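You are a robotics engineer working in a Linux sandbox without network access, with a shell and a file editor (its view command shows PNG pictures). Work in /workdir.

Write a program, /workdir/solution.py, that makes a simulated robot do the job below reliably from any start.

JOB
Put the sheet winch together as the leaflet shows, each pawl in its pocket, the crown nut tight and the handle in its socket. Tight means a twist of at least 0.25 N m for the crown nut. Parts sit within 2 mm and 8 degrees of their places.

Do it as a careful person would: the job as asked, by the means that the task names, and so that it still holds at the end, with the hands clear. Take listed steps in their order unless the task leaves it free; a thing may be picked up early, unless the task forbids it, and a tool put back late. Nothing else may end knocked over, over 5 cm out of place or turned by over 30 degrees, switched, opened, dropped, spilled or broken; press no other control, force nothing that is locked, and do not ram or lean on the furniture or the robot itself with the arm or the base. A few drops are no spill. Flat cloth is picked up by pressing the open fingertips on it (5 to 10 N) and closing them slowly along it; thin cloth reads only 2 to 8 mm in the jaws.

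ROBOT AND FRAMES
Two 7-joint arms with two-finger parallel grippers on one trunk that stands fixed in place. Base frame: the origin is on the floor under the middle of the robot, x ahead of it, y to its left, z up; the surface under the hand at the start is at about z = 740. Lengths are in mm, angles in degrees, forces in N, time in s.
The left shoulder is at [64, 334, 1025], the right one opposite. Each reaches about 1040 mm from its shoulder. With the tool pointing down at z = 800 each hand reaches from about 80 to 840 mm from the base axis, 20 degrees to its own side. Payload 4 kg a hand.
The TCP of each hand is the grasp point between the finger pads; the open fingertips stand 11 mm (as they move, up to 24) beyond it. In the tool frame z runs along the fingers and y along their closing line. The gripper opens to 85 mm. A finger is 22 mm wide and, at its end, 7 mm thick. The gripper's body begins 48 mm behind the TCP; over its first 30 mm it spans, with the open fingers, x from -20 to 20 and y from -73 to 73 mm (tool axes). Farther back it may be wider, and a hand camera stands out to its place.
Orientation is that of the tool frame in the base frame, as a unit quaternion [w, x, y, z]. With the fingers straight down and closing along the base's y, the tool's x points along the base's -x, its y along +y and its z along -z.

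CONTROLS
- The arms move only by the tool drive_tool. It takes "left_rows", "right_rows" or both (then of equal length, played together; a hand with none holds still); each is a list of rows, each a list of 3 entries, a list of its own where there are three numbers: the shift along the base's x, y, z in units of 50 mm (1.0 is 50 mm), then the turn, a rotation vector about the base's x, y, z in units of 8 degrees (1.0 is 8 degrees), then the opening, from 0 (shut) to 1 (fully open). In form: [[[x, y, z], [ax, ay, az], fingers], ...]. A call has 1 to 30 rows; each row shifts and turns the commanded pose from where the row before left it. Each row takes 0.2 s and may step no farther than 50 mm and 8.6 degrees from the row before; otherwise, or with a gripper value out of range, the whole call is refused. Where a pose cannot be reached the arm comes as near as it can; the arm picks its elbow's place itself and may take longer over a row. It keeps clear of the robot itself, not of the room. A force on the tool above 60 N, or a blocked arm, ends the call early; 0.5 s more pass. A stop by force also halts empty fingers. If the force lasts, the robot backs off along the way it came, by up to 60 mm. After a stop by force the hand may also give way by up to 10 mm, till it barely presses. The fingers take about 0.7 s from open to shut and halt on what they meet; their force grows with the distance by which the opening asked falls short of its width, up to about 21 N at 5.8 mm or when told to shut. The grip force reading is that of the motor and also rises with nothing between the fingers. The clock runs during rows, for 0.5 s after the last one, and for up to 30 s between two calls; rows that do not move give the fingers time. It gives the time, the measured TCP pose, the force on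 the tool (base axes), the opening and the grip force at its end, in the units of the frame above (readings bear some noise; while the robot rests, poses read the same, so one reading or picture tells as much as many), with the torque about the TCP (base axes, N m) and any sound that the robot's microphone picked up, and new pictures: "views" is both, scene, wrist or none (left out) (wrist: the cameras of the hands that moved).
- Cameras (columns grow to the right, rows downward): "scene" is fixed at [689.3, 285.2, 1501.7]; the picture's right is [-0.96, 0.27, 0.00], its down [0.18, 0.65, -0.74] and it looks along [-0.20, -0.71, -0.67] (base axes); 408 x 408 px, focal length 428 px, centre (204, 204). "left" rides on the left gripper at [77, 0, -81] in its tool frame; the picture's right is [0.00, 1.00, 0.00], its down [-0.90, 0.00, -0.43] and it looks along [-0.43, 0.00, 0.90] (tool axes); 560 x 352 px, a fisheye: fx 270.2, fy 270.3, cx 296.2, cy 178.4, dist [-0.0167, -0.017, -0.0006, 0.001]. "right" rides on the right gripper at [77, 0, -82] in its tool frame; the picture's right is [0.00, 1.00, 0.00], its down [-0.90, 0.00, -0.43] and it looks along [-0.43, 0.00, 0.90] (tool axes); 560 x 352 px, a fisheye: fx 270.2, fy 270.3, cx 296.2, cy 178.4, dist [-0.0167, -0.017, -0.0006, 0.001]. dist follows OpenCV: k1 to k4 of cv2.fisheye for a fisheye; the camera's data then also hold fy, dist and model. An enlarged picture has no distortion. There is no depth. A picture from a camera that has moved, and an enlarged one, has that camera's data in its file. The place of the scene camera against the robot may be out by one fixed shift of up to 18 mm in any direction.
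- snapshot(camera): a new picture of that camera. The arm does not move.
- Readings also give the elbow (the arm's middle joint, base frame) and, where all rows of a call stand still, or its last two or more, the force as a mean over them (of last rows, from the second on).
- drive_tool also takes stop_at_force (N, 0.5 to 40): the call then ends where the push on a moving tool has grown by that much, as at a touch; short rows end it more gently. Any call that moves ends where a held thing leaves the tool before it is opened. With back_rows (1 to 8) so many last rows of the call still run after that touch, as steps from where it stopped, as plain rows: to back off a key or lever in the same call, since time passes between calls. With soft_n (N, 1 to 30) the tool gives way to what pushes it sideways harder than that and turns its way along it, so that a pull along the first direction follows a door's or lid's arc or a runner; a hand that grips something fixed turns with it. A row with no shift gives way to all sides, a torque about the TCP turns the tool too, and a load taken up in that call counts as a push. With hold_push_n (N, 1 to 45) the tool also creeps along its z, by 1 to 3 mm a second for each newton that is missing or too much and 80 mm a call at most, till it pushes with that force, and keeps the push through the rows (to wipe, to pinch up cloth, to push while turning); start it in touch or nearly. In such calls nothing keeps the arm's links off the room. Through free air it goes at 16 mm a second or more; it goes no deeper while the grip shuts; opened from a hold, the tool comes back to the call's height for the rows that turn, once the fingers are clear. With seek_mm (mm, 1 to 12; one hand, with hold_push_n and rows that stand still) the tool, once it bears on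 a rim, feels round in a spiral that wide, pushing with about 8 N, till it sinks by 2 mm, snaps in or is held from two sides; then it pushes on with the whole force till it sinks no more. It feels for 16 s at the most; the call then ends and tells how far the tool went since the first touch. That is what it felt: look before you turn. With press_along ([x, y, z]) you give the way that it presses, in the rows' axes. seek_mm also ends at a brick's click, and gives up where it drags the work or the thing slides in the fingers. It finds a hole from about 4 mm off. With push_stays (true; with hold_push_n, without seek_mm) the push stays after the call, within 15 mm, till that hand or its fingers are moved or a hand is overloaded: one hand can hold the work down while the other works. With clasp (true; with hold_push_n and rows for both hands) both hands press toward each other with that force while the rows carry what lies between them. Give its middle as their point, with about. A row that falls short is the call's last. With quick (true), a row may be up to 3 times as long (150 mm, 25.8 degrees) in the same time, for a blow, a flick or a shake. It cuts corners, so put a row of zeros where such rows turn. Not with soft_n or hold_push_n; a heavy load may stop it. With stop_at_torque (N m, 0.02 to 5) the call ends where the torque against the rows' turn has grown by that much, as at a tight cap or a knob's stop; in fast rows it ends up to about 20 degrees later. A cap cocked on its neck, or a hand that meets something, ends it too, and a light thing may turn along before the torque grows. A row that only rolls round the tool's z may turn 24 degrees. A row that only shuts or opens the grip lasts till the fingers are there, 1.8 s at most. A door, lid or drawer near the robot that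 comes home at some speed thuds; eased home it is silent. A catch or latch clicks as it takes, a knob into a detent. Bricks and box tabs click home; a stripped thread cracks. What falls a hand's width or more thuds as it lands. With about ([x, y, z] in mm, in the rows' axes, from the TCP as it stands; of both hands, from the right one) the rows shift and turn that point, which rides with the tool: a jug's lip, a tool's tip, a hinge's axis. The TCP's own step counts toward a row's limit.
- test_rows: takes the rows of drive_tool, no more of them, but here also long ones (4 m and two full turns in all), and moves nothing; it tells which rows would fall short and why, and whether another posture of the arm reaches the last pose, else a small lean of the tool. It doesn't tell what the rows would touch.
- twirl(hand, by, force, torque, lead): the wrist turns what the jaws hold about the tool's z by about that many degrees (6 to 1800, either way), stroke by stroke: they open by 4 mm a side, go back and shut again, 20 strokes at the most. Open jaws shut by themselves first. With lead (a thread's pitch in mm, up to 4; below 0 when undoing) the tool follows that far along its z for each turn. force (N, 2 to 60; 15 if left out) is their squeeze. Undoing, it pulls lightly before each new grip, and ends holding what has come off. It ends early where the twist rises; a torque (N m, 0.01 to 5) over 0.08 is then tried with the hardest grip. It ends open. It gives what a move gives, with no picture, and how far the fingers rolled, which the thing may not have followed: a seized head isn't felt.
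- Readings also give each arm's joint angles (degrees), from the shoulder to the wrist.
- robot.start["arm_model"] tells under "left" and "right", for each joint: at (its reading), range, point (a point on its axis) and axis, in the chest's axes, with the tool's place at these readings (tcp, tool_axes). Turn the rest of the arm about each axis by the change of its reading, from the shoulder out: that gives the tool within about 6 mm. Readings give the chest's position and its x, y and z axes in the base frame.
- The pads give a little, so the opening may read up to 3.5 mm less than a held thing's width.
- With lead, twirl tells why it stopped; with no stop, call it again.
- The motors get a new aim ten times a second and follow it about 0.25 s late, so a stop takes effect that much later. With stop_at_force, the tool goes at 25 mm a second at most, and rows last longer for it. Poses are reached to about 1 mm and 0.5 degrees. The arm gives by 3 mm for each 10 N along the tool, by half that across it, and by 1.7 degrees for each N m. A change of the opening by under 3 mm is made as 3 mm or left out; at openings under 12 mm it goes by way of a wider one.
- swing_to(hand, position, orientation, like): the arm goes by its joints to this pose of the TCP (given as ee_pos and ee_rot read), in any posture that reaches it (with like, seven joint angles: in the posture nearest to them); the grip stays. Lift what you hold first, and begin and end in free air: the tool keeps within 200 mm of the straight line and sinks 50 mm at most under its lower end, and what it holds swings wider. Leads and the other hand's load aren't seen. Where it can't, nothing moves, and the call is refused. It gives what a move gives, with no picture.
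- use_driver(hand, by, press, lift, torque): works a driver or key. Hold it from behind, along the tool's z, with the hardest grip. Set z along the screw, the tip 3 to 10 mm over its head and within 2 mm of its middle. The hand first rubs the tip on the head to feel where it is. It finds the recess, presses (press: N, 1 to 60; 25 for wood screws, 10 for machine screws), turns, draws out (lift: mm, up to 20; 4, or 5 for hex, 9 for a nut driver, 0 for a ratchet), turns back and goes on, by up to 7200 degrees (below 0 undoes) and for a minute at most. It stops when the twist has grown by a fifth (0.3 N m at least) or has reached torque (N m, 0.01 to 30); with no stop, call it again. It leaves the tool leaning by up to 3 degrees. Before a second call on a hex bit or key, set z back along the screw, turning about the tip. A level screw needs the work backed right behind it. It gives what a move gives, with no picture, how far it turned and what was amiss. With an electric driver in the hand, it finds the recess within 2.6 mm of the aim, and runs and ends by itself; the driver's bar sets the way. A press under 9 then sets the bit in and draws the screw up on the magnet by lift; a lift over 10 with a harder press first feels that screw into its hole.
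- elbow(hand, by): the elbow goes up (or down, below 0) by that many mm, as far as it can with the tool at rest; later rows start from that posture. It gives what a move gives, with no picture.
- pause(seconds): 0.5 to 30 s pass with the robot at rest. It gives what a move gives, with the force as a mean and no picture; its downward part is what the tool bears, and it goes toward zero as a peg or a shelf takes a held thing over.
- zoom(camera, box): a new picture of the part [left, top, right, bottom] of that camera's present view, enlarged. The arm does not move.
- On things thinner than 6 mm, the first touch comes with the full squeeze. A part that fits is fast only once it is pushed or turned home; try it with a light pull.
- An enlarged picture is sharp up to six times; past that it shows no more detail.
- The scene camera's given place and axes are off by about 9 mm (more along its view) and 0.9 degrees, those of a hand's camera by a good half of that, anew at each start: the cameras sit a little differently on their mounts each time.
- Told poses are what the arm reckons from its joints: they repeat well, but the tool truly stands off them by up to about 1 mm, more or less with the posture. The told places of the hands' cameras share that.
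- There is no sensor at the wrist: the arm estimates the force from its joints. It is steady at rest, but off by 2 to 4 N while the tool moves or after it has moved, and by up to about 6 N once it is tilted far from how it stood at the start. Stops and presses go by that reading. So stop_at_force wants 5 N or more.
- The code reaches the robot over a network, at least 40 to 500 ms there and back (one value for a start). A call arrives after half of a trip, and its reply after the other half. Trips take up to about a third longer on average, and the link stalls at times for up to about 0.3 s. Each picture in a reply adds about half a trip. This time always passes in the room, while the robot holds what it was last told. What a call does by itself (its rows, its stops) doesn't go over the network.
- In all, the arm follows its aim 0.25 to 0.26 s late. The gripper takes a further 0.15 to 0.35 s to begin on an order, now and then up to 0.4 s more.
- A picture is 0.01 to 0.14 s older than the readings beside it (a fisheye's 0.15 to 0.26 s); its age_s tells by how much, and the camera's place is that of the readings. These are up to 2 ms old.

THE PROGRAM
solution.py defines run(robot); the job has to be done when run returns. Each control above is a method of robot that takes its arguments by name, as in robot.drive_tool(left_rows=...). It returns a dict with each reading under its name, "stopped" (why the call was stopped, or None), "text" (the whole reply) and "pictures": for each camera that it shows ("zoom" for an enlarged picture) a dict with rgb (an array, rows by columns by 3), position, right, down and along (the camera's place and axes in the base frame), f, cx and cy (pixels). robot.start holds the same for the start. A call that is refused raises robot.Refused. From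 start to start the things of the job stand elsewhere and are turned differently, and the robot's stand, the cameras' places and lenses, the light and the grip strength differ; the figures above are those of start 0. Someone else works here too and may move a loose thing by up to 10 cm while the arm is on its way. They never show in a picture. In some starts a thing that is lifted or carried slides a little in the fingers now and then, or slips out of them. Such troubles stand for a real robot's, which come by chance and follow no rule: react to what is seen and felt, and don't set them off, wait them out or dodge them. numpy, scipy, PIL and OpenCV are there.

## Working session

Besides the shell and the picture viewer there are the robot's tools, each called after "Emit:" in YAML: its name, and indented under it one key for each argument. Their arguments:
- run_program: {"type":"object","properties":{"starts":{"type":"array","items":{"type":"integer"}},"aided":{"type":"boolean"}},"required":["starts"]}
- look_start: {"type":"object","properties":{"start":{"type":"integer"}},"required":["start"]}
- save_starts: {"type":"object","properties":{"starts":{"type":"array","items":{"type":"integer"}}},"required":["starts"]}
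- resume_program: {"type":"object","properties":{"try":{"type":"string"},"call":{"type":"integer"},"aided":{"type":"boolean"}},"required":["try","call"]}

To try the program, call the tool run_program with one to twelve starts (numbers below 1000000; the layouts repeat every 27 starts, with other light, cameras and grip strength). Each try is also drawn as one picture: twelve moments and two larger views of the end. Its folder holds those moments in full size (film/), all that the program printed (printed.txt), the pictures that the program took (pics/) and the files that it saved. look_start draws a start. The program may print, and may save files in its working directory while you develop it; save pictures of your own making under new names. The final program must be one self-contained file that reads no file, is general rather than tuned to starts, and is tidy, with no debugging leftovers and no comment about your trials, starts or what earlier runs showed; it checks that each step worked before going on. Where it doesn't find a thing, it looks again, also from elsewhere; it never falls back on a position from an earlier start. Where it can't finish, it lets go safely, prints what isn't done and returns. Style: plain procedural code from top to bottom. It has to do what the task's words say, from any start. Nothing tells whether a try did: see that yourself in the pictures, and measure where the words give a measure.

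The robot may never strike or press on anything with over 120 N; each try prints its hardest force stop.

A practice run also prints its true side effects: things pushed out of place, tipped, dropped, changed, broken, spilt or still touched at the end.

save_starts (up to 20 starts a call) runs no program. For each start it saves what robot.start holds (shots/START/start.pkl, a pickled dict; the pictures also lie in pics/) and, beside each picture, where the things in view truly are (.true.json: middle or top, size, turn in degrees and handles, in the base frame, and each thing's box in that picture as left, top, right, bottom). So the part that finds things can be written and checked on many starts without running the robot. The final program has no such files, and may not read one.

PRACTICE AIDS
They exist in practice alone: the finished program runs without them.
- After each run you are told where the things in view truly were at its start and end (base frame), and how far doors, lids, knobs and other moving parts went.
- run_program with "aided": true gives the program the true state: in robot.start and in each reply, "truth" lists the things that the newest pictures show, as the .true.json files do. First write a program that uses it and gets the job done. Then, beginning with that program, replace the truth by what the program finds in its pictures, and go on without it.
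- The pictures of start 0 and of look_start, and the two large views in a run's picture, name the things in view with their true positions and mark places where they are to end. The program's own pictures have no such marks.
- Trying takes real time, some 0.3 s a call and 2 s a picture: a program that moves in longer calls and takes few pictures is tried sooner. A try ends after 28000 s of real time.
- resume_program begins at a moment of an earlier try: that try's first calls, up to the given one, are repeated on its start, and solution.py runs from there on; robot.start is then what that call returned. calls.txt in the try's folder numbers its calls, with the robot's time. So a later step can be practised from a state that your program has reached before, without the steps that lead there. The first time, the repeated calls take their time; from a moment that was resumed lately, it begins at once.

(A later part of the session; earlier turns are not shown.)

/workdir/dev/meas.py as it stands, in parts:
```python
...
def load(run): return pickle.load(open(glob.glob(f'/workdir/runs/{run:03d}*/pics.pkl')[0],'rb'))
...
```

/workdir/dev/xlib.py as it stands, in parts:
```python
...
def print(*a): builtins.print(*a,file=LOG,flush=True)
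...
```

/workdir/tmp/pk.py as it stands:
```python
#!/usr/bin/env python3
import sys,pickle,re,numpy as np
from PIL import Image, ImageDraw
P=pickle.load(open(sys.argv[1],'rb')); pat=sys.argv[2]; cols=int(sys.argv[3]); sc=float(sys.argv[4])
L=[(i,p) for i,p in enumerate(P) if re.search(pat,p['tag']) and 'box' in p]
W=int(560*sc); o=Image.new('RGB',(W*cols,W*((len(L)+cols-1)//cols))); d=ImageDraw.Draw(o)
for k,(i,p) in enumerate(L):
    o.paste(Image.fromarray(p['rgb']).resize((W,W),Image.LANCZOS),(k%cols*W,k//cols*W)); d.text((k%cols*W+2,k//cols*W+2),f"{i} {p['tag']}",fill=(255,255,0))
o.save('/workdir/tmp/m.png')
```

```bash
cd /workdir; head -1 runs/012_start4/log.txt; grep -v -E '^(goto|left_|chest|right_(elbow|joint|ee_rot))' runs/012_start4/log.txt | sed -E 's/ q \[[^]]*\]//' | awk '!seen[$0]++' | cut -c1-330 | tail -n +12| head -120
```

```text
['stopped', 'text', 't', 'left_ee_pos', 'left_ee_rot', 'left_wrist_force', 'left_moment', 'left_gripper_width', 'left_grip_force', 'left_joint angles', 'left_elbow', 'right_ee_pos', 'right_ee_rot', 'right_wrist_force', 'right_moment', 'right_gripper_width', 'right_grip_force', 'right_joint angles', 'right_elbow', "right joints allow a turn about the tool's z of", 'chest position', 'chest axes', 'stops so far', 'truth', 'pictures', 'arm_model']
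     truth winch spindle [650.0, -80.0, 860.0] -90.0 0 [811.0, 908.0]
     truth thrust washer [650.0, -81.0, 783.0] -122.0 0 [781.0, 785.0]
     truth roller bearing [650.0, -80.0, 796.0] -149.0 0 [785.0, 807.0]
     truth bearing spacer [650.0, -80.0, 812.0] 160.0 0 [807.0, 817.0]
     truth roller bearing [650.0, -80.0, 828.0] 89.0 0 [817.0, 839.0]
     truth winch drum [649.0, -80.0, 802.0] -90.0 0 [774.0, 831.0]
     truth wide-bore jaw [650.0, -80.0, 839.0] -8.0 0 [831.0, 847.0]
     truth stripper ring [650.0, -81.0, 841.0] -158.0 0 [836.0, 846.0]
     truth crown jaw [650.0, -80.0, 854.0] 156.0 0 [847.0, 861.0]
     truth nylon washer [651.0, -80.0, 916.0] -120.0 0 [914.0, 918.0]
move [640.9 -74.8 884.1] (4.2s) t 315.4 [640.2, -74.3, 883.3] [0.066, 0.932, -0.252, 0.251] F [-0.3, -1.6, 2.2] M [-0.09, 0.28, 0.24] w 48.0 31.9 None
     truth crown jaw [651.0, -80.0, 854.0] 157.0 0 [847.0, 861.0]
     truth nylon washer [651.0, -78.0, 868.0] -120.0 0 [866.0, 870.0]
grip t 317.4 [641.0, -74.6, 882.8] [0.066, 0.932, -0.252, 0.252] F [-0.1, -1.4, 0.6] M [-0.05, 0.16, 0.21] w 55.5 0.1 None

left joints allow a turn about the tool's z of: [220.0, -210.0]
stops so far: 1, the hardest at 60 N
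move [641.  -74.6 990. ] (1.1s) t 319.2 [641.4, -74.1, 990.4] [0.067, 0.934, -0.247, 0.249] F [-2.1, -0.9, -0.1] M [-0.17, -0.21, 0.25] w 55.5 0.1 None
     truth nylon washer [650.0, -80.0, 863.0] -120.0 0 [861.0, 865.0]
move [612.8  36.  841.5] (1.1s) t 328.2 [613.1, 35.9, 840.7] [0.0, 0.69, 0.724, -0.001] F [0.0, 0.0, 0.7] M [-0.15, -0.05, 0.06] w 58.4 0.2 None
     truth feeder arm [612.0, 51.0, 745.0] -177.0 22 [716.0, 774.0]
move [612.8  36.  791.5] (0.9s) t 329.8 [612.4, 35.9, 791.4] [0.0, 0.687, 0.727, 0.0] F [-0.3, -0.4, -0.2] M [0.04, -0.17, -0.03] w 58.4 0.0 None
move [612.8  36.  771.5] (1.1s) t 331.6 [613.2, 35.6, 772.2] [0.0, 0.69, 0.724, 0.0] F [-0.3, -1.4, 0.0] M [0.12, -0.04, 0.22] w 58.4 0.1 None
grip t 333.4 [612.9, 36.2, 772.5] [0.0, 0.69, 0.724, 0.0] F [-0.3, -1.0, 0.3] M [0.1, -0.03, 0.19] w 46.0 31.6 None
     truth feeder arm [612.0, 52.0, 745.0] -177.0 22 [716.0, 774.0]
move [612.8  36.  971.5] (1.7s) t 335.2 [612.9, 35.5, 970.7] [-0.001, 0.687, 0.727, -0.003] F [-0.1, -0.3, -0.3] M [-0.05, -0.03, -0.02] w 46.0 31.4 None
move [642.  -80.  945.7] (1.2s) t 340.0 [641.9, -80.3, 945.4] [0.189, -0.003, 0.982, 0.001] F [0.5, 0.8, -0.4] M [-0.11, 0.03, -0.04] w 46.0 31.9 None
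move [642.  -80.  936.7] (1.3s) t 341.4 [642.0, -79.7, 936.5] [0.189, 0.002, 0.982, 0.001] F [-0.3, -0.7, -1.0] M [0.16, -0.16, 0.1] w 46.0 31.5 None
     truth feeder arm [638.0, -80.0, 905.0] -90.0 0 [888.0, 923.0]
move [642.  -80.  887.7] (2.6s) t 344.2 [642.3, -79.5, 888.1] [0.192, 0.0, 0.981, -0.002] F [-0.6, -0.2, 0.4] M [-0.03, -0.02, 0.11] w 46.0 31.9 None
     truth feeder arm [638.0, -80.0, 857.0] -90.0 0 [839.0, 875.0]
grip t 346.0 [642.3, -79.4, 888.1] [0.191, 0.0, 0.982, -0.003] F [-0.3, 0.1, 0.2] M [-0.04, -0.01, 0.11] w 54.8 0.1 None
ght_joint angles: [13.3, 42.7, -26.3, 83.3, 42.6, 45.1, 121.9]
right joints allow a turn about the tool's z of: [360.0, -60.0]
move [642.3 -79.4 990. ] (1.2s) t 347.8 [642.0, -79.9, 989.9] [0.194, 0.0, 0.981, -0.002] F [-0.5, -0.8, 0.3] M [0.15, -0.01, -0.04] w 54.8 0.1 None
     truth feeder arm [639.0, -80.0, 857.0] -90.0 5 [837.0, 878.0]
move [ 659.  -258.   833.1] (1.0s) t 358.4 [659.0, -257.1, 832.5] [-0.001, 0.866, -0.5, 0.001] F [0.0, -0.6, 1.2] M [0.1, -0.11, 0.03] w 54.8 0.0 None
move [ 659.  -258.   783.1] (0.9s) t 360.0 [659.0, -258.4, 782.9] [-0.001, 0.866, -0.5, 0.001] F [-0.4, -0.1, -0.3] M [-0.07, -0.05, 0.0] w 54.8 0.0 None
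move [ 659.  -258.   763.1] (1.1s) t 361.8 [659.2, -257.6, 763.4] [0.003, 0.866, -0.5, -0.001] F [-1.1, 0.3, 2.4] M [-0.07, -0.1, 0.1] w 54.8 0.0 None
grip t 363.9 [659.3, -257.6, 763.7] [0.002, 0.866, -0.5, 0.0] F [-1.0, 0.4, 2.3] M [-0.1, -0.11, 0.11] w 43.2 31.9 None
move [ 659.  -258.   963.1] (1.7s) t 365.7 [658.6, -259.0, 963.0] [0.003, 0.866, -0.5, -0.001] F [-0.4, 0.6, -0.8] M [-0.14, -0.08, 0.14] w 43.2 32.1 None
move [650.  -80.  936.1] (1.3s) t 369.7 [650.4, -80.4, 935.9] [0.0, 1.0, -0.001, 0.001] F [0.3, -0.9, -0.1] M [0.17, 0.03, 0.11] w 43.2 32.1 None
move [650.  -80.  895.1] (2.8s) t 372.7 [650.1, -80.2, 904.1] [0.0, 1.0, -0.002, 0.001] F [-2.0, 0.8, 1.2] M [-0.13, -0.26, 0.14] w 43.2 31.6 stopped in row 11 (right hand): the force on the tool changed by as much as was asked; the commanded pose now lies on the row's line, as far along as the tool got
t: 433.6
right_ee_pos: [650.0, -80.2, 901.1]
right_wrist_force: [0.7, -0.1, 2.1]
right_mean force: [0.66, 0.01, 2.02]
right_moment: [0.0, 0.11, 0.07]
right_gripper_width: 64.3
right_grip_force: 0.1
fingers rolled: 720.0
strokes: 6
twirl t 433.6 [650.0, -80.2, 901.1] [0.004, 1.0, 0.003, -0.003] F [0.7, -0.1, 2.1] M [0.0, 0.11, 0.07] w 64.3 0.1 None
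t: 495.4
right_ee_pos: [650.0, -79.8, 899.1]
right_wrist_force: [-0.1, 0.0, 0.0]
right_mean force: [-0.08, -0.13, 0.09]
right_moment: [-0.15, -0.07, 0.03]
right_gripper_width: 64.0
twirl t 495.4 [650.0, -79.8, 899.1] [0.008, 1.0, 0.001, -0.003] F [-0.1, 0.0, 0.0] M [-0.15, -0.07, 0.03] w 64.0 0.1 None
     truth feeder arm [638.0, -80.0, 857.0] -92.0 0 [839.0, 875.0]
t: 508.0
right_ee_pos: [650.3, -80.0, 899.2]
right_wrist_force: [-0.2, 0.0, 0.1]
right_mean force: [-0.25, -0.02, 0.05]
right_moment: [-0.09, -0.02, 0.1]
right_grip_force: 0.0
fingers rolled: 1.0
strokes: 2
stopped: the twist at the wrist rose to the torque asked for
twirl t 508.0 [650.3, -80.0, 899.2] [0.006, 1.0, -0.02, -0.003] F [-0.2, 0.0, 0.1] M [-0.09, -0.02, 0.1] w 64.0 0.0 the twist at the wrist rose to the torque asked for
move [650.3 -80.  990. ] (0.8s) t 509.4 [649.8, -80.3, 990.7] [0.006, 1.0, -0.02, -0.002] F [-0.3, -0.1, 0.6] M [-0.05, 0.01, -0.05] w 64.0 0.0 None
move [ 583.8 -332.9  838.2] (1.1s) t 515.6 [583.5, -333.2, 837.6] [0.021, 0.89, -0.453, 0.042] F [-0.4, 0.1, 1.8] M [-0.06, -0.11, 0.03] w 44.8 0.0 None
     truth winch handle [586.0, -336.0, 781.0] 126.0 6 [723.0, 838.0]
move [ 583.8 -332.9  788.2] (0.9s) t 517.2 [583.9, -332.9, 788.4] [0.021, 0.89, -0.453, 0.041] F [-0.6, -0.6, 0.8] M [0.08, -0.01, 0.09] w 44.8 0.1 None
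move [ 583.8 -332.9  768.2] (1.1s) t 519.0 [583.9, -332.9, 768.7] [0.021, 0.89, -0.454, 0.042] F [0.0, -0.9, 1.3] M [0.12, 0.05, 0.1] w 44.8 0.0 None
grip t 520.8 [584.0, -333.0, 768.9] [0.021, 0.89, -0.454, 0.042] F [0.1, -1.1, 1.4] M [0.17, 0.09, 0.11] w 25.2 32.1 None
move [ 583.8 -332.9  968.2] (1.6s) t 522.6 [583.6, -332.8, 968.1] [0.024, 0.89, -0.453, 0.043] F [-1.1, -0.9, -0.7] M [0.05, -0.17, -0.07] w 25.2 31.3 None
move [ 650.  -160.   960.6] (1.0s) t 529.0 [649.4, -159.7, 960.3] [-0.001, 0.705, 0.709, 0.001] F [-0.1, -1.3, -0.3] M [0.13, 0.03, 0.06] w 25.2 31.5 None
move [ 650.  -160.   951.6] (1.2s) t 530.4 [650.7, -160.6, 951.8] [-0.002, 0.708, 0.706, -0.003] F [-0.2, -0.9, -1.1] M [0.05, -0.08, -0.03] w 25.2 32.1 None
     truth winch handle [651.0, -155.0, 963.0] -90.0 2 [914.0, 1012.0]
move [ 650.  -160.   929.1] (1.6s) t 532.2 [649.5, -160.2, 929.1] [0.003, 0.706, 0.708, 0.001] F [-0.6, -0.5, -0.4] M [0.08, -0.2, 0.24] w 25.2 31.8 None
     truth winch handle [650.0, -155.0, 940.0] -90.0 1 [891.0, 990.0]
grip t 534.2 [649.5, -160.1, 929.5] [0.003, 0.705, 0.709, 0.001] F [-0.7, -0.1, 0.8] M [-0.02, -0.18, 0.25] w 33.2 0.1 None
ight_joint angles: [8.1, 48.3, -18.9, 56.3, 14.6, 77.1, 66.0]
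right joints allow a turn about the tool's z of: [270.0, -120.0]
move [ 649.5 -160.1  990. ] (0.9s) t 535.8 [649.4, -159.9, 989.9] [-0.002, 0.709, 0.705, 0.001] F [-1.1, -0.3, 0.9] M [-0.01, -0.23, 0.01] w 33.2 0.1 None
     truth winch spindle [650.0, -80.0, 860.0] -90.0 1 [811.0, 908.0]
```

View /workdir/runs/012_start4/film.png

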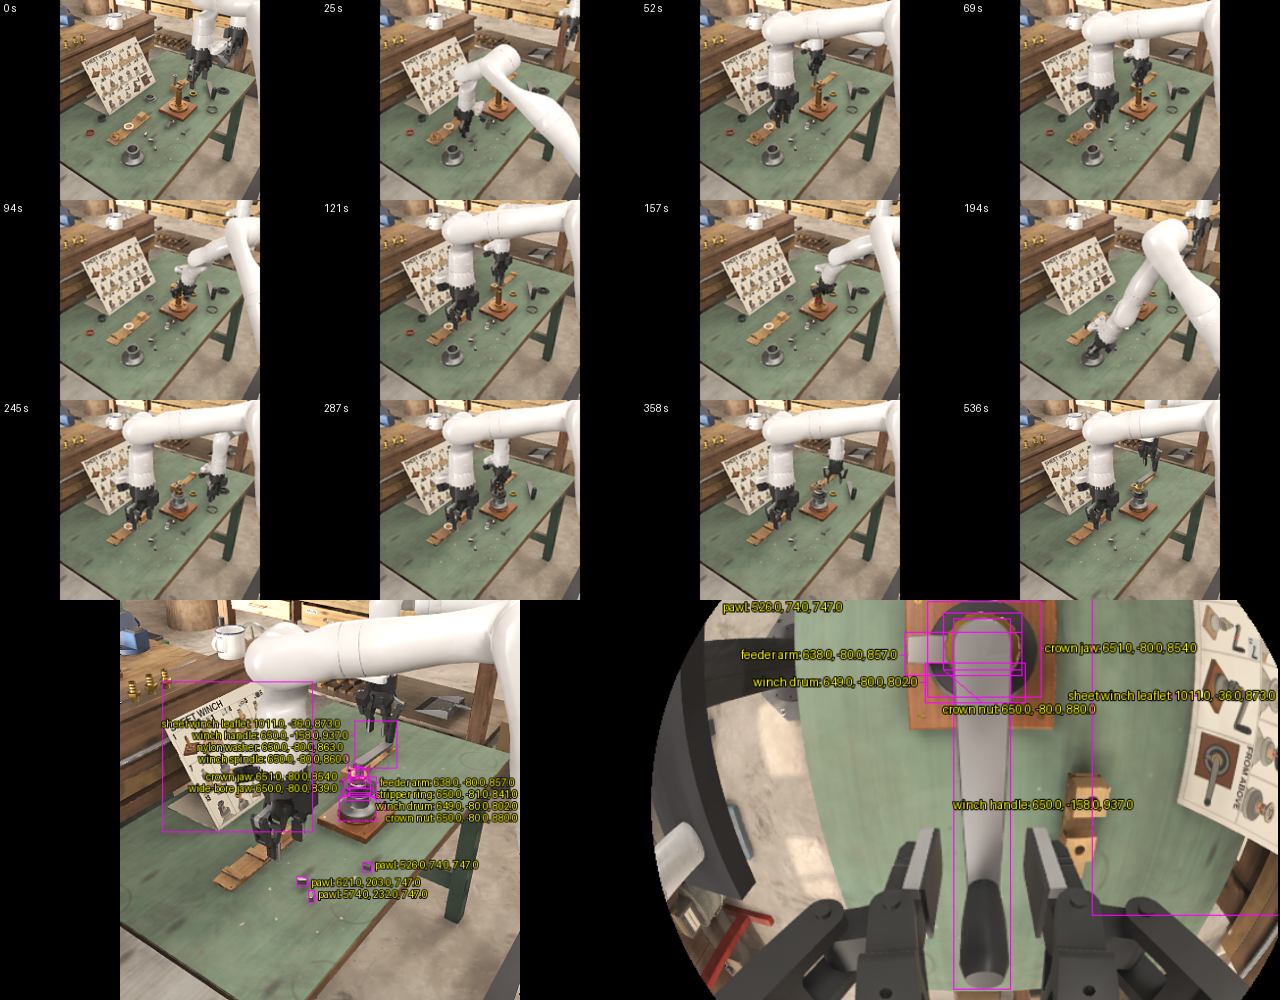

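```bash
cd /workdir; awk '/^t: 495/,/^twirl t 508/' runs/012_start4/log.txt | cut -c1-260; python3 tmp/pk.py runs/012_start4/pics.pkl '(feeder|nut|handle|nylon)' 6 0.5
```

```text
t: 495.4
left_ee_pos: [499.8, 399.9, 1050.4]
left_ee_rot: [0.002, 1.0, -0.002, -0.001]
left_wrist_force: [-0.3, -0.4, -0.1]
left_mean force: [-0.29, -0.39, -0.01]
left_moment: [0.13, 0.05, -0.01]
left_gripper_width: 55.5
left_grip_force: 0.0
left_joint angles: [9.0, 19.8, 26.4, 83.2, -8.9, 79.3, 17.9]
left_elbow: [204.2, 313.1, 1420.2]
right_ee_pos: [650.0, -79.8, 899.1]
right_ee_rot: [0.008, 1.0, 0.001, -0.003]
right_wrist_force: [-0.1, 0.0, 0.0]
right_mean force: [-0.08, -0.13, 0.09]
right_moment: [-0.15, -0.07, 0.03]
right_gripper_width: 64.0
right_grip_force: 0.1
right_joint angles: [23.5, 53.2, 0.8, 49.3, 0.1, 78.1, -23.0]
right_elbow: [371.1, -201.1, 1276.9]
chest position: [-0.2, 0.0, 1024.7]
chest axes: [[1.0, 0.0, 0.0], [0.0, 1.0, 0.0], [0.0, 0.0, 1.0]]
stops so far: 1, the hardest at 60 N
fingers rolled: 720.0
strokes: 6
twirl t 495.4 [650.0, -79.8, 899.1] [0.008, 1.0, 0.001, -0.003] F [-0.1, 0.0, 0.0] M [-0.15, -0.07, 0.03] w 64.0 0.1 q [23.5, 53.2, 0.8, 49.3, 0.1, 78.1, -23.0] None
     truth pawl [627.0, -104.0, 776.0] -134.0 0 [768.0, 783.0]
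     truth winch spindle [650.0, -80.0, 860.0] -90.0 0 [811.0, 908.0]
     truth thrust washer [650.0, -81.0, 783.0] -122.0 0 [781.0, 785.0]
     truth roller bearing [650.0, -80.0, 796.0] -149.0 0 [785.0, 807.0]
     truth bearing spacer [650.0, -80.0, 812.0] 160.0 0 [807.0, 817.0]
     truth roller bearing [650.0, -80.0, 828.0] 89.0 0 [817.0, 839.0]
     truth winch drum [649.0, -80.0, 802.0] -90.0 0 [774.0, 831.0]
     truth wide-bore jaw [650.0, -80.0, 839.0] -8.0 0 [831.0, 847.0]
     truth stripper ring [650.0, -81.0, 841.0] -158.0 0 [836.0, 846.0]
     truth crown jaw [651.0, -80.0, 854.0] 157.0 0 [847.0, 861.0]
     truth nylon washer [650.0, -80.0, 863.0] -120.0 0 [861.0, 865.0]
     truth feeder arm [638.0, -80.0, 857.0] -92.0 0 [839.0, 875.0]
t: 508.0
left_ee_pos: [499.9, 399.9, 1050.4]
left_ee_rot: [0.002, 1.0, -0.002, -0.001]
left_wrist_force: [-0.3, -0.4, -0.1]
left_mean force: [-0.33, -0.45, -0.09]
left_moment: [0.15, 0.04, -0.03]
left_gripper_width: 55.5
left_grip_force: 0.0
left_joint angles: [9.0, 19.8, 26.4, 83.2, -8.9, 79.3, 17.9]
left_elbow: [204.2, 313.1, 1420.2]
right_ee_pos: [650.3, -80.0, 899.2]
right_ee_rot: [0.006, 1.0, -0.02, -0.003]
right_wrist_force: [-0.2, 0.0, 0.1]
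right_mean force: [-0.25, -0.02, 0.05]
right_moment: [-0.09, -0.02, 0.1]
right_gripper_width: 64.0
right_grip_force: 0.0
right_joint angles: [23.5, 53.2, 1.2, 49.3, -0.4, 78.0, -25.0]
right_elbow: [371.1, -201.1, 1276.9]
chest position: [-0.2, 0.0, 1024.7]
chest axes: [[1.0, 0.0, 0.0], [0.0, 1.0, 0.0], [0.0, 0.0, 1.0]]
stops so far: 1, the hardest at 60 N
fingers rolled: 1.0
strokes: 2
stopped: the twist at the wrist rose to the torque asked for
twirl t 508.0 [650.3, -80.0, 899.2] [0.006, 1.0, -0.02, -0.003] F [-0.2, 0.0, 0.1] M [-0.09, -0.02, 0.1] w 64.0 0.0 q [23.5, 53.2, 1.2, 49.3, -0.4, 78.0, -25.0] the twist at the wrist rose to the torque asked for
```

View /workdir/tmp/m.png

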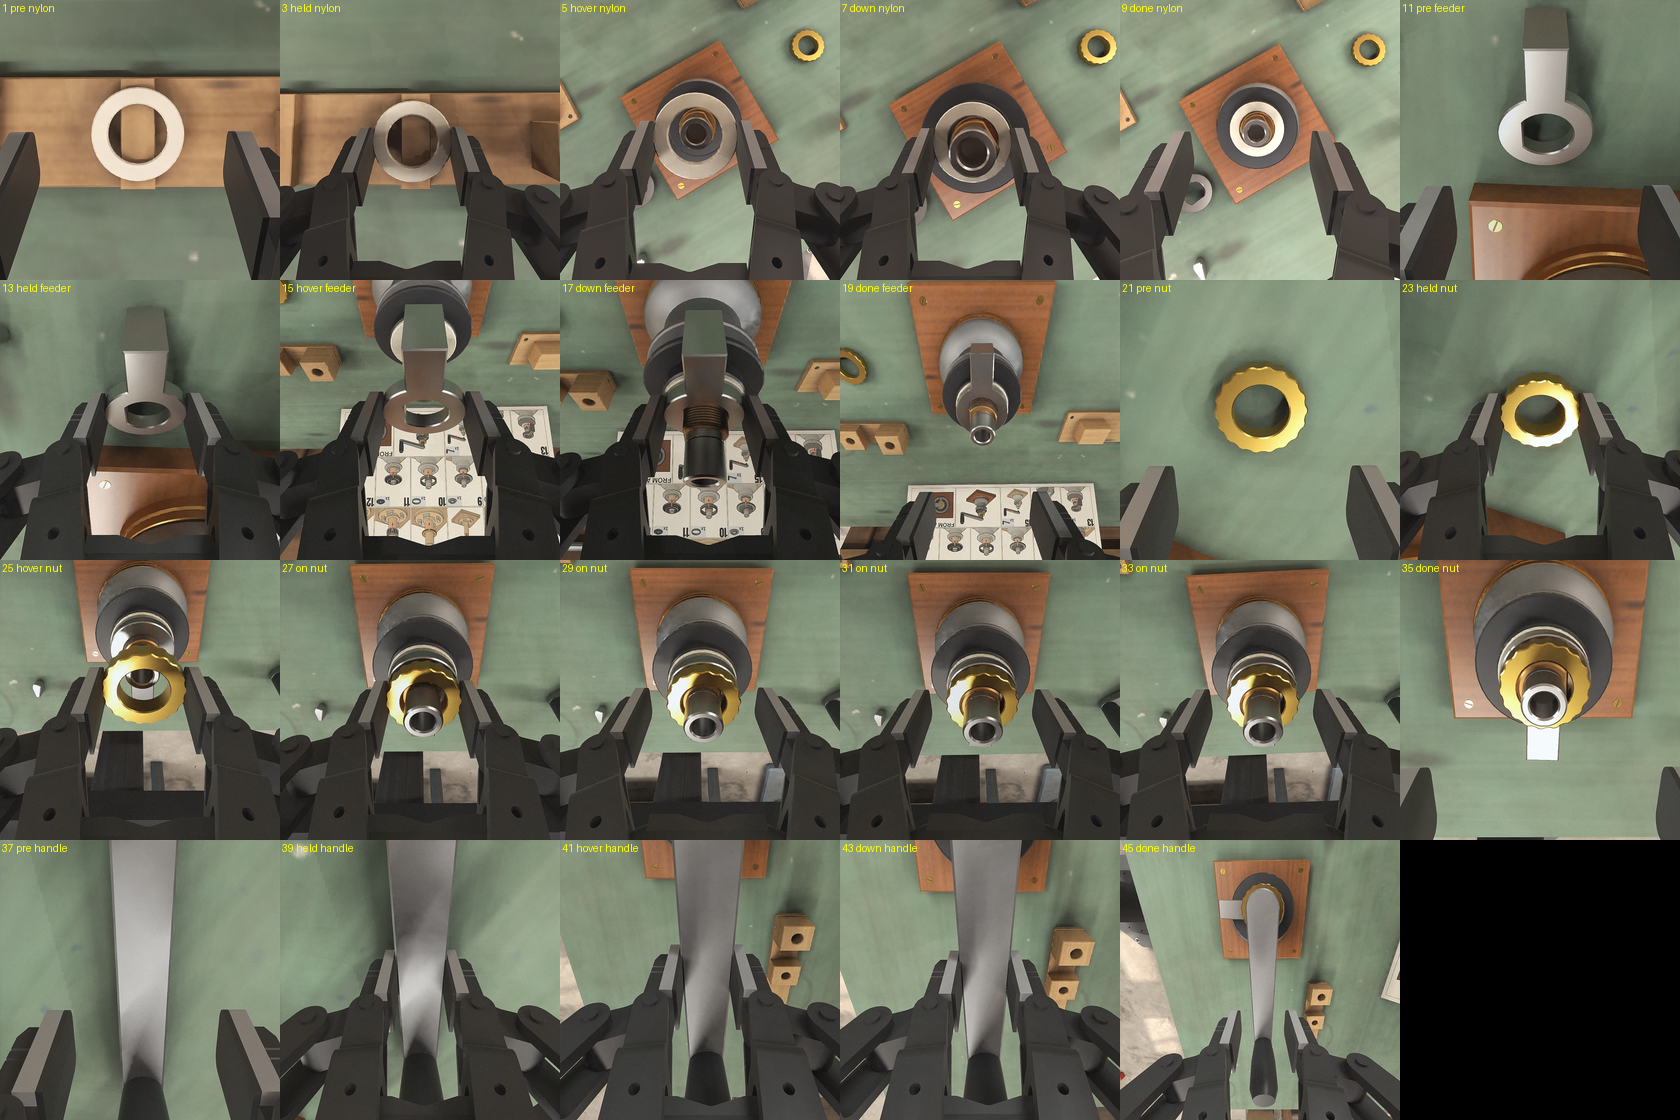

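```bash
cd /workdir
df -h /workdir | tail -1; du -sh runs; ls runs/012_start4 runs/012_start4/pics | head -20; cat runs/012_start4/pics/$(ls runs/012_start4/pics | grep zoom | grep -v true | grep json | head -1); python3 - <<'EOF'
import pickle,numpy as np
from scipy.spatial.transform import Rotation as Rot
np.set_printoptions(precision=2,suppress=True,linewidth=200)
s=pickle.load(open('shots/4/start.pkl','rb'))
print(); print(s['arm_model']['right'])
print({k:v for k,v in s['pictures']['left'].items() if k!='rgb'})
for n in range(0,29):
    s=pickle.load(open(f'shots/{n}/start.pkl','rb')); o=[]
    for h in ('left','right'):
        c=s['pictures'][h]; C=np.c_[c['right'],c['down'],c['along']]; M=np.c_[[0,1,0],[-.9027,0,-.4303],[-.4303,0,.9027]]; R=C@M.T
        o+=[R.T@(np.array(c['position'])-s[h+'_ee_pos']),np.round(s[h+'_ee_pos']),s[h+'_joint angles'][6]]
    if n<8 or n in(13,18): print(n,*o,s['chest position'],np.round(s['pictures']['scene']['position']))
EOF
```

```text
/dev/vda        252G  2.1G   80G   3% /
645M	runs
runs/012_start4:
calls.txt
film
film.png
log.txt
pics
pics.pkl
printed.txt
solution.py

runs/012_start4/pics:
268_left.json
268_left.png
269_zoom.json
269_zoom.png
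274_left.json
274_left.png
275_zoom.json
275_zoom.png
280_left.json
{"position": [776.5, 195.3, 953.9], "right": [-0.0008, -1.0, -0.0008], "down": [-0.9969, 0.0008, -0.0788], "along": [0.0788, 0.0006, -0.9969], "f": 745.6, "cx": 278.9, "cy": 134.3, "age_s": 0.233}
{'at': [-11.05, 19.09, -49.38, 84.17, 14.48, 83.36, 141.54], 'range': [[-175.0, 175.0], [-126.0, 126.0], [-175.0, 175.0], [2.0, 145.0], [-175.0, 175.0], [-117.0, 117.0], [-175.0, 175.0]], 'point': [[60.0, -330.0, -128.4], [59.0, -335.3, 0.0], [125.3, -354.7, 198.8], [189.1, -363.0, 399.2], [347.6, -229.3, 376.6], [429.9, -163.7, 364.3], [429.8, -163.6, 196.9]], 'axis': [[0.0, 0.0, 1.0], [0.1916, 0.9815, 0.0], [-0.3211, 0.0627, -0.945], [-0.5793, 0.7764, 0.2483], [-0.778, -0.6175, 0.1159], [-0.6217, 0.7833, 0.0], [0.0002, 0.0002, 1.0]], 'slides': [False, False, False, False, False, False, False], 'tcp': [429.7, -163.7, 54.8], 'tool_axes': [[-1.0, 0.0004, 0.0002], [0.0004, 1.0, -0.0002], [-0.0002, -0.0002, -1.0]]}
{'position': array([ 357.8,  149.7, 1180.2]), 'right': array([0., 1., 0.]), 'down': array([ 0.9 , -0.  ,  0.43]), 'along': array([ 0.43, -0.  , -0.9 ]), 'f': 270.2, 'cx': 296.2, 'cy': 178.4, 'fy': 270.3, 'dist': array([-0.02, -0.02, -0.  ,  0.  ]), 'model': 'fisheye', 'age_s': 0.218}
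0 [ 77.23   0.33 -82.16] [ 456.  -56. 1154.] 135.5 [ 77.02   0.68 -80.49] [ 425. -608. 1065.] -133.7 [-0.0, -0.1, 1024.8] [ 689.  285. 1502.]
1 [ 77.18  -0.4  -81.73] [ 390.  491. 1144.] -150.0 [ 77.32  -0.21 -80.89] [ 375.   32. 1022.] 132.2 [0.1, -0.1, 1024.8] [-223.  807. 1536.]
2 [ 77.64   0.81 -82.27] [ 416.  595. 1045.] -136.3 [ 77.01   0.67 -80.3 ] [ 374.   38. 1093.] 130.6 [0.0, 0.0, 1024.7] [ 834. -417. 1919.]
3 [ 76.41   0.29 -82.19] [ 431.  160. 1133.] 150.4 [ 76.08  -0.15 -81.23] [ 419. -188. 1137.] 147.7 [-0.0, -0.3, 1024.7] [ 483. -630. 1668.]
4 [ 76.4    0.46 -82.1 ] [ 434.  149. 1098.] 144.6 [ 77.06   0.2  -80.15] [ 430. -164. 1080.] 141.5 [-0.2, 0.0, 1024.7] [  54.  940. 1611.]
5 [ 77.33  -0.59 -81.85] [ 448.  308. 1044.] 134.4 [ 77.53  -0.1  -80.56] [ 450.  -97. 1070.] 142.0 [0.0, -0.1, 1024.7] [  212. -1297.  2023.]
6 [ 75.95  -0.71 -82.05] [ 477.  260. 1060.] 163.7 [ 76.38  -0.72 -80.43] [ 447. -109. 1111.] 142.3 [0.2, -0.0, 1024.8] [  57. -942. 1705.]
7 [ 76.62   0.02 -81.79] [ 406.  216. 1115.] 158.9 [ 76.47  -0.06 -80.45] [ 412. -204. 1135.] 145.2 [0.1, 0.1, 1024.7] [  360. -1106.  1574.]
13 [ 77.57  -0.98 -82.33] [ 465.  516. 1053.] -142.1 [ 77.43  -0.17 -80.86] [ 376.    3. 1044.] 133.6 [0.1, 0.0, 1024.8] [ 824. -566. 1749.]
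18 [ 76.93   0.81 -82.08] [ 455.  -71. 1058.] 135.6 [ 76.48   0.49 -80.72] [ 272. -371. 1098.] -138.8 [-0.1, -0.1, 1024.6] [ 913.  454. 1808.]
```

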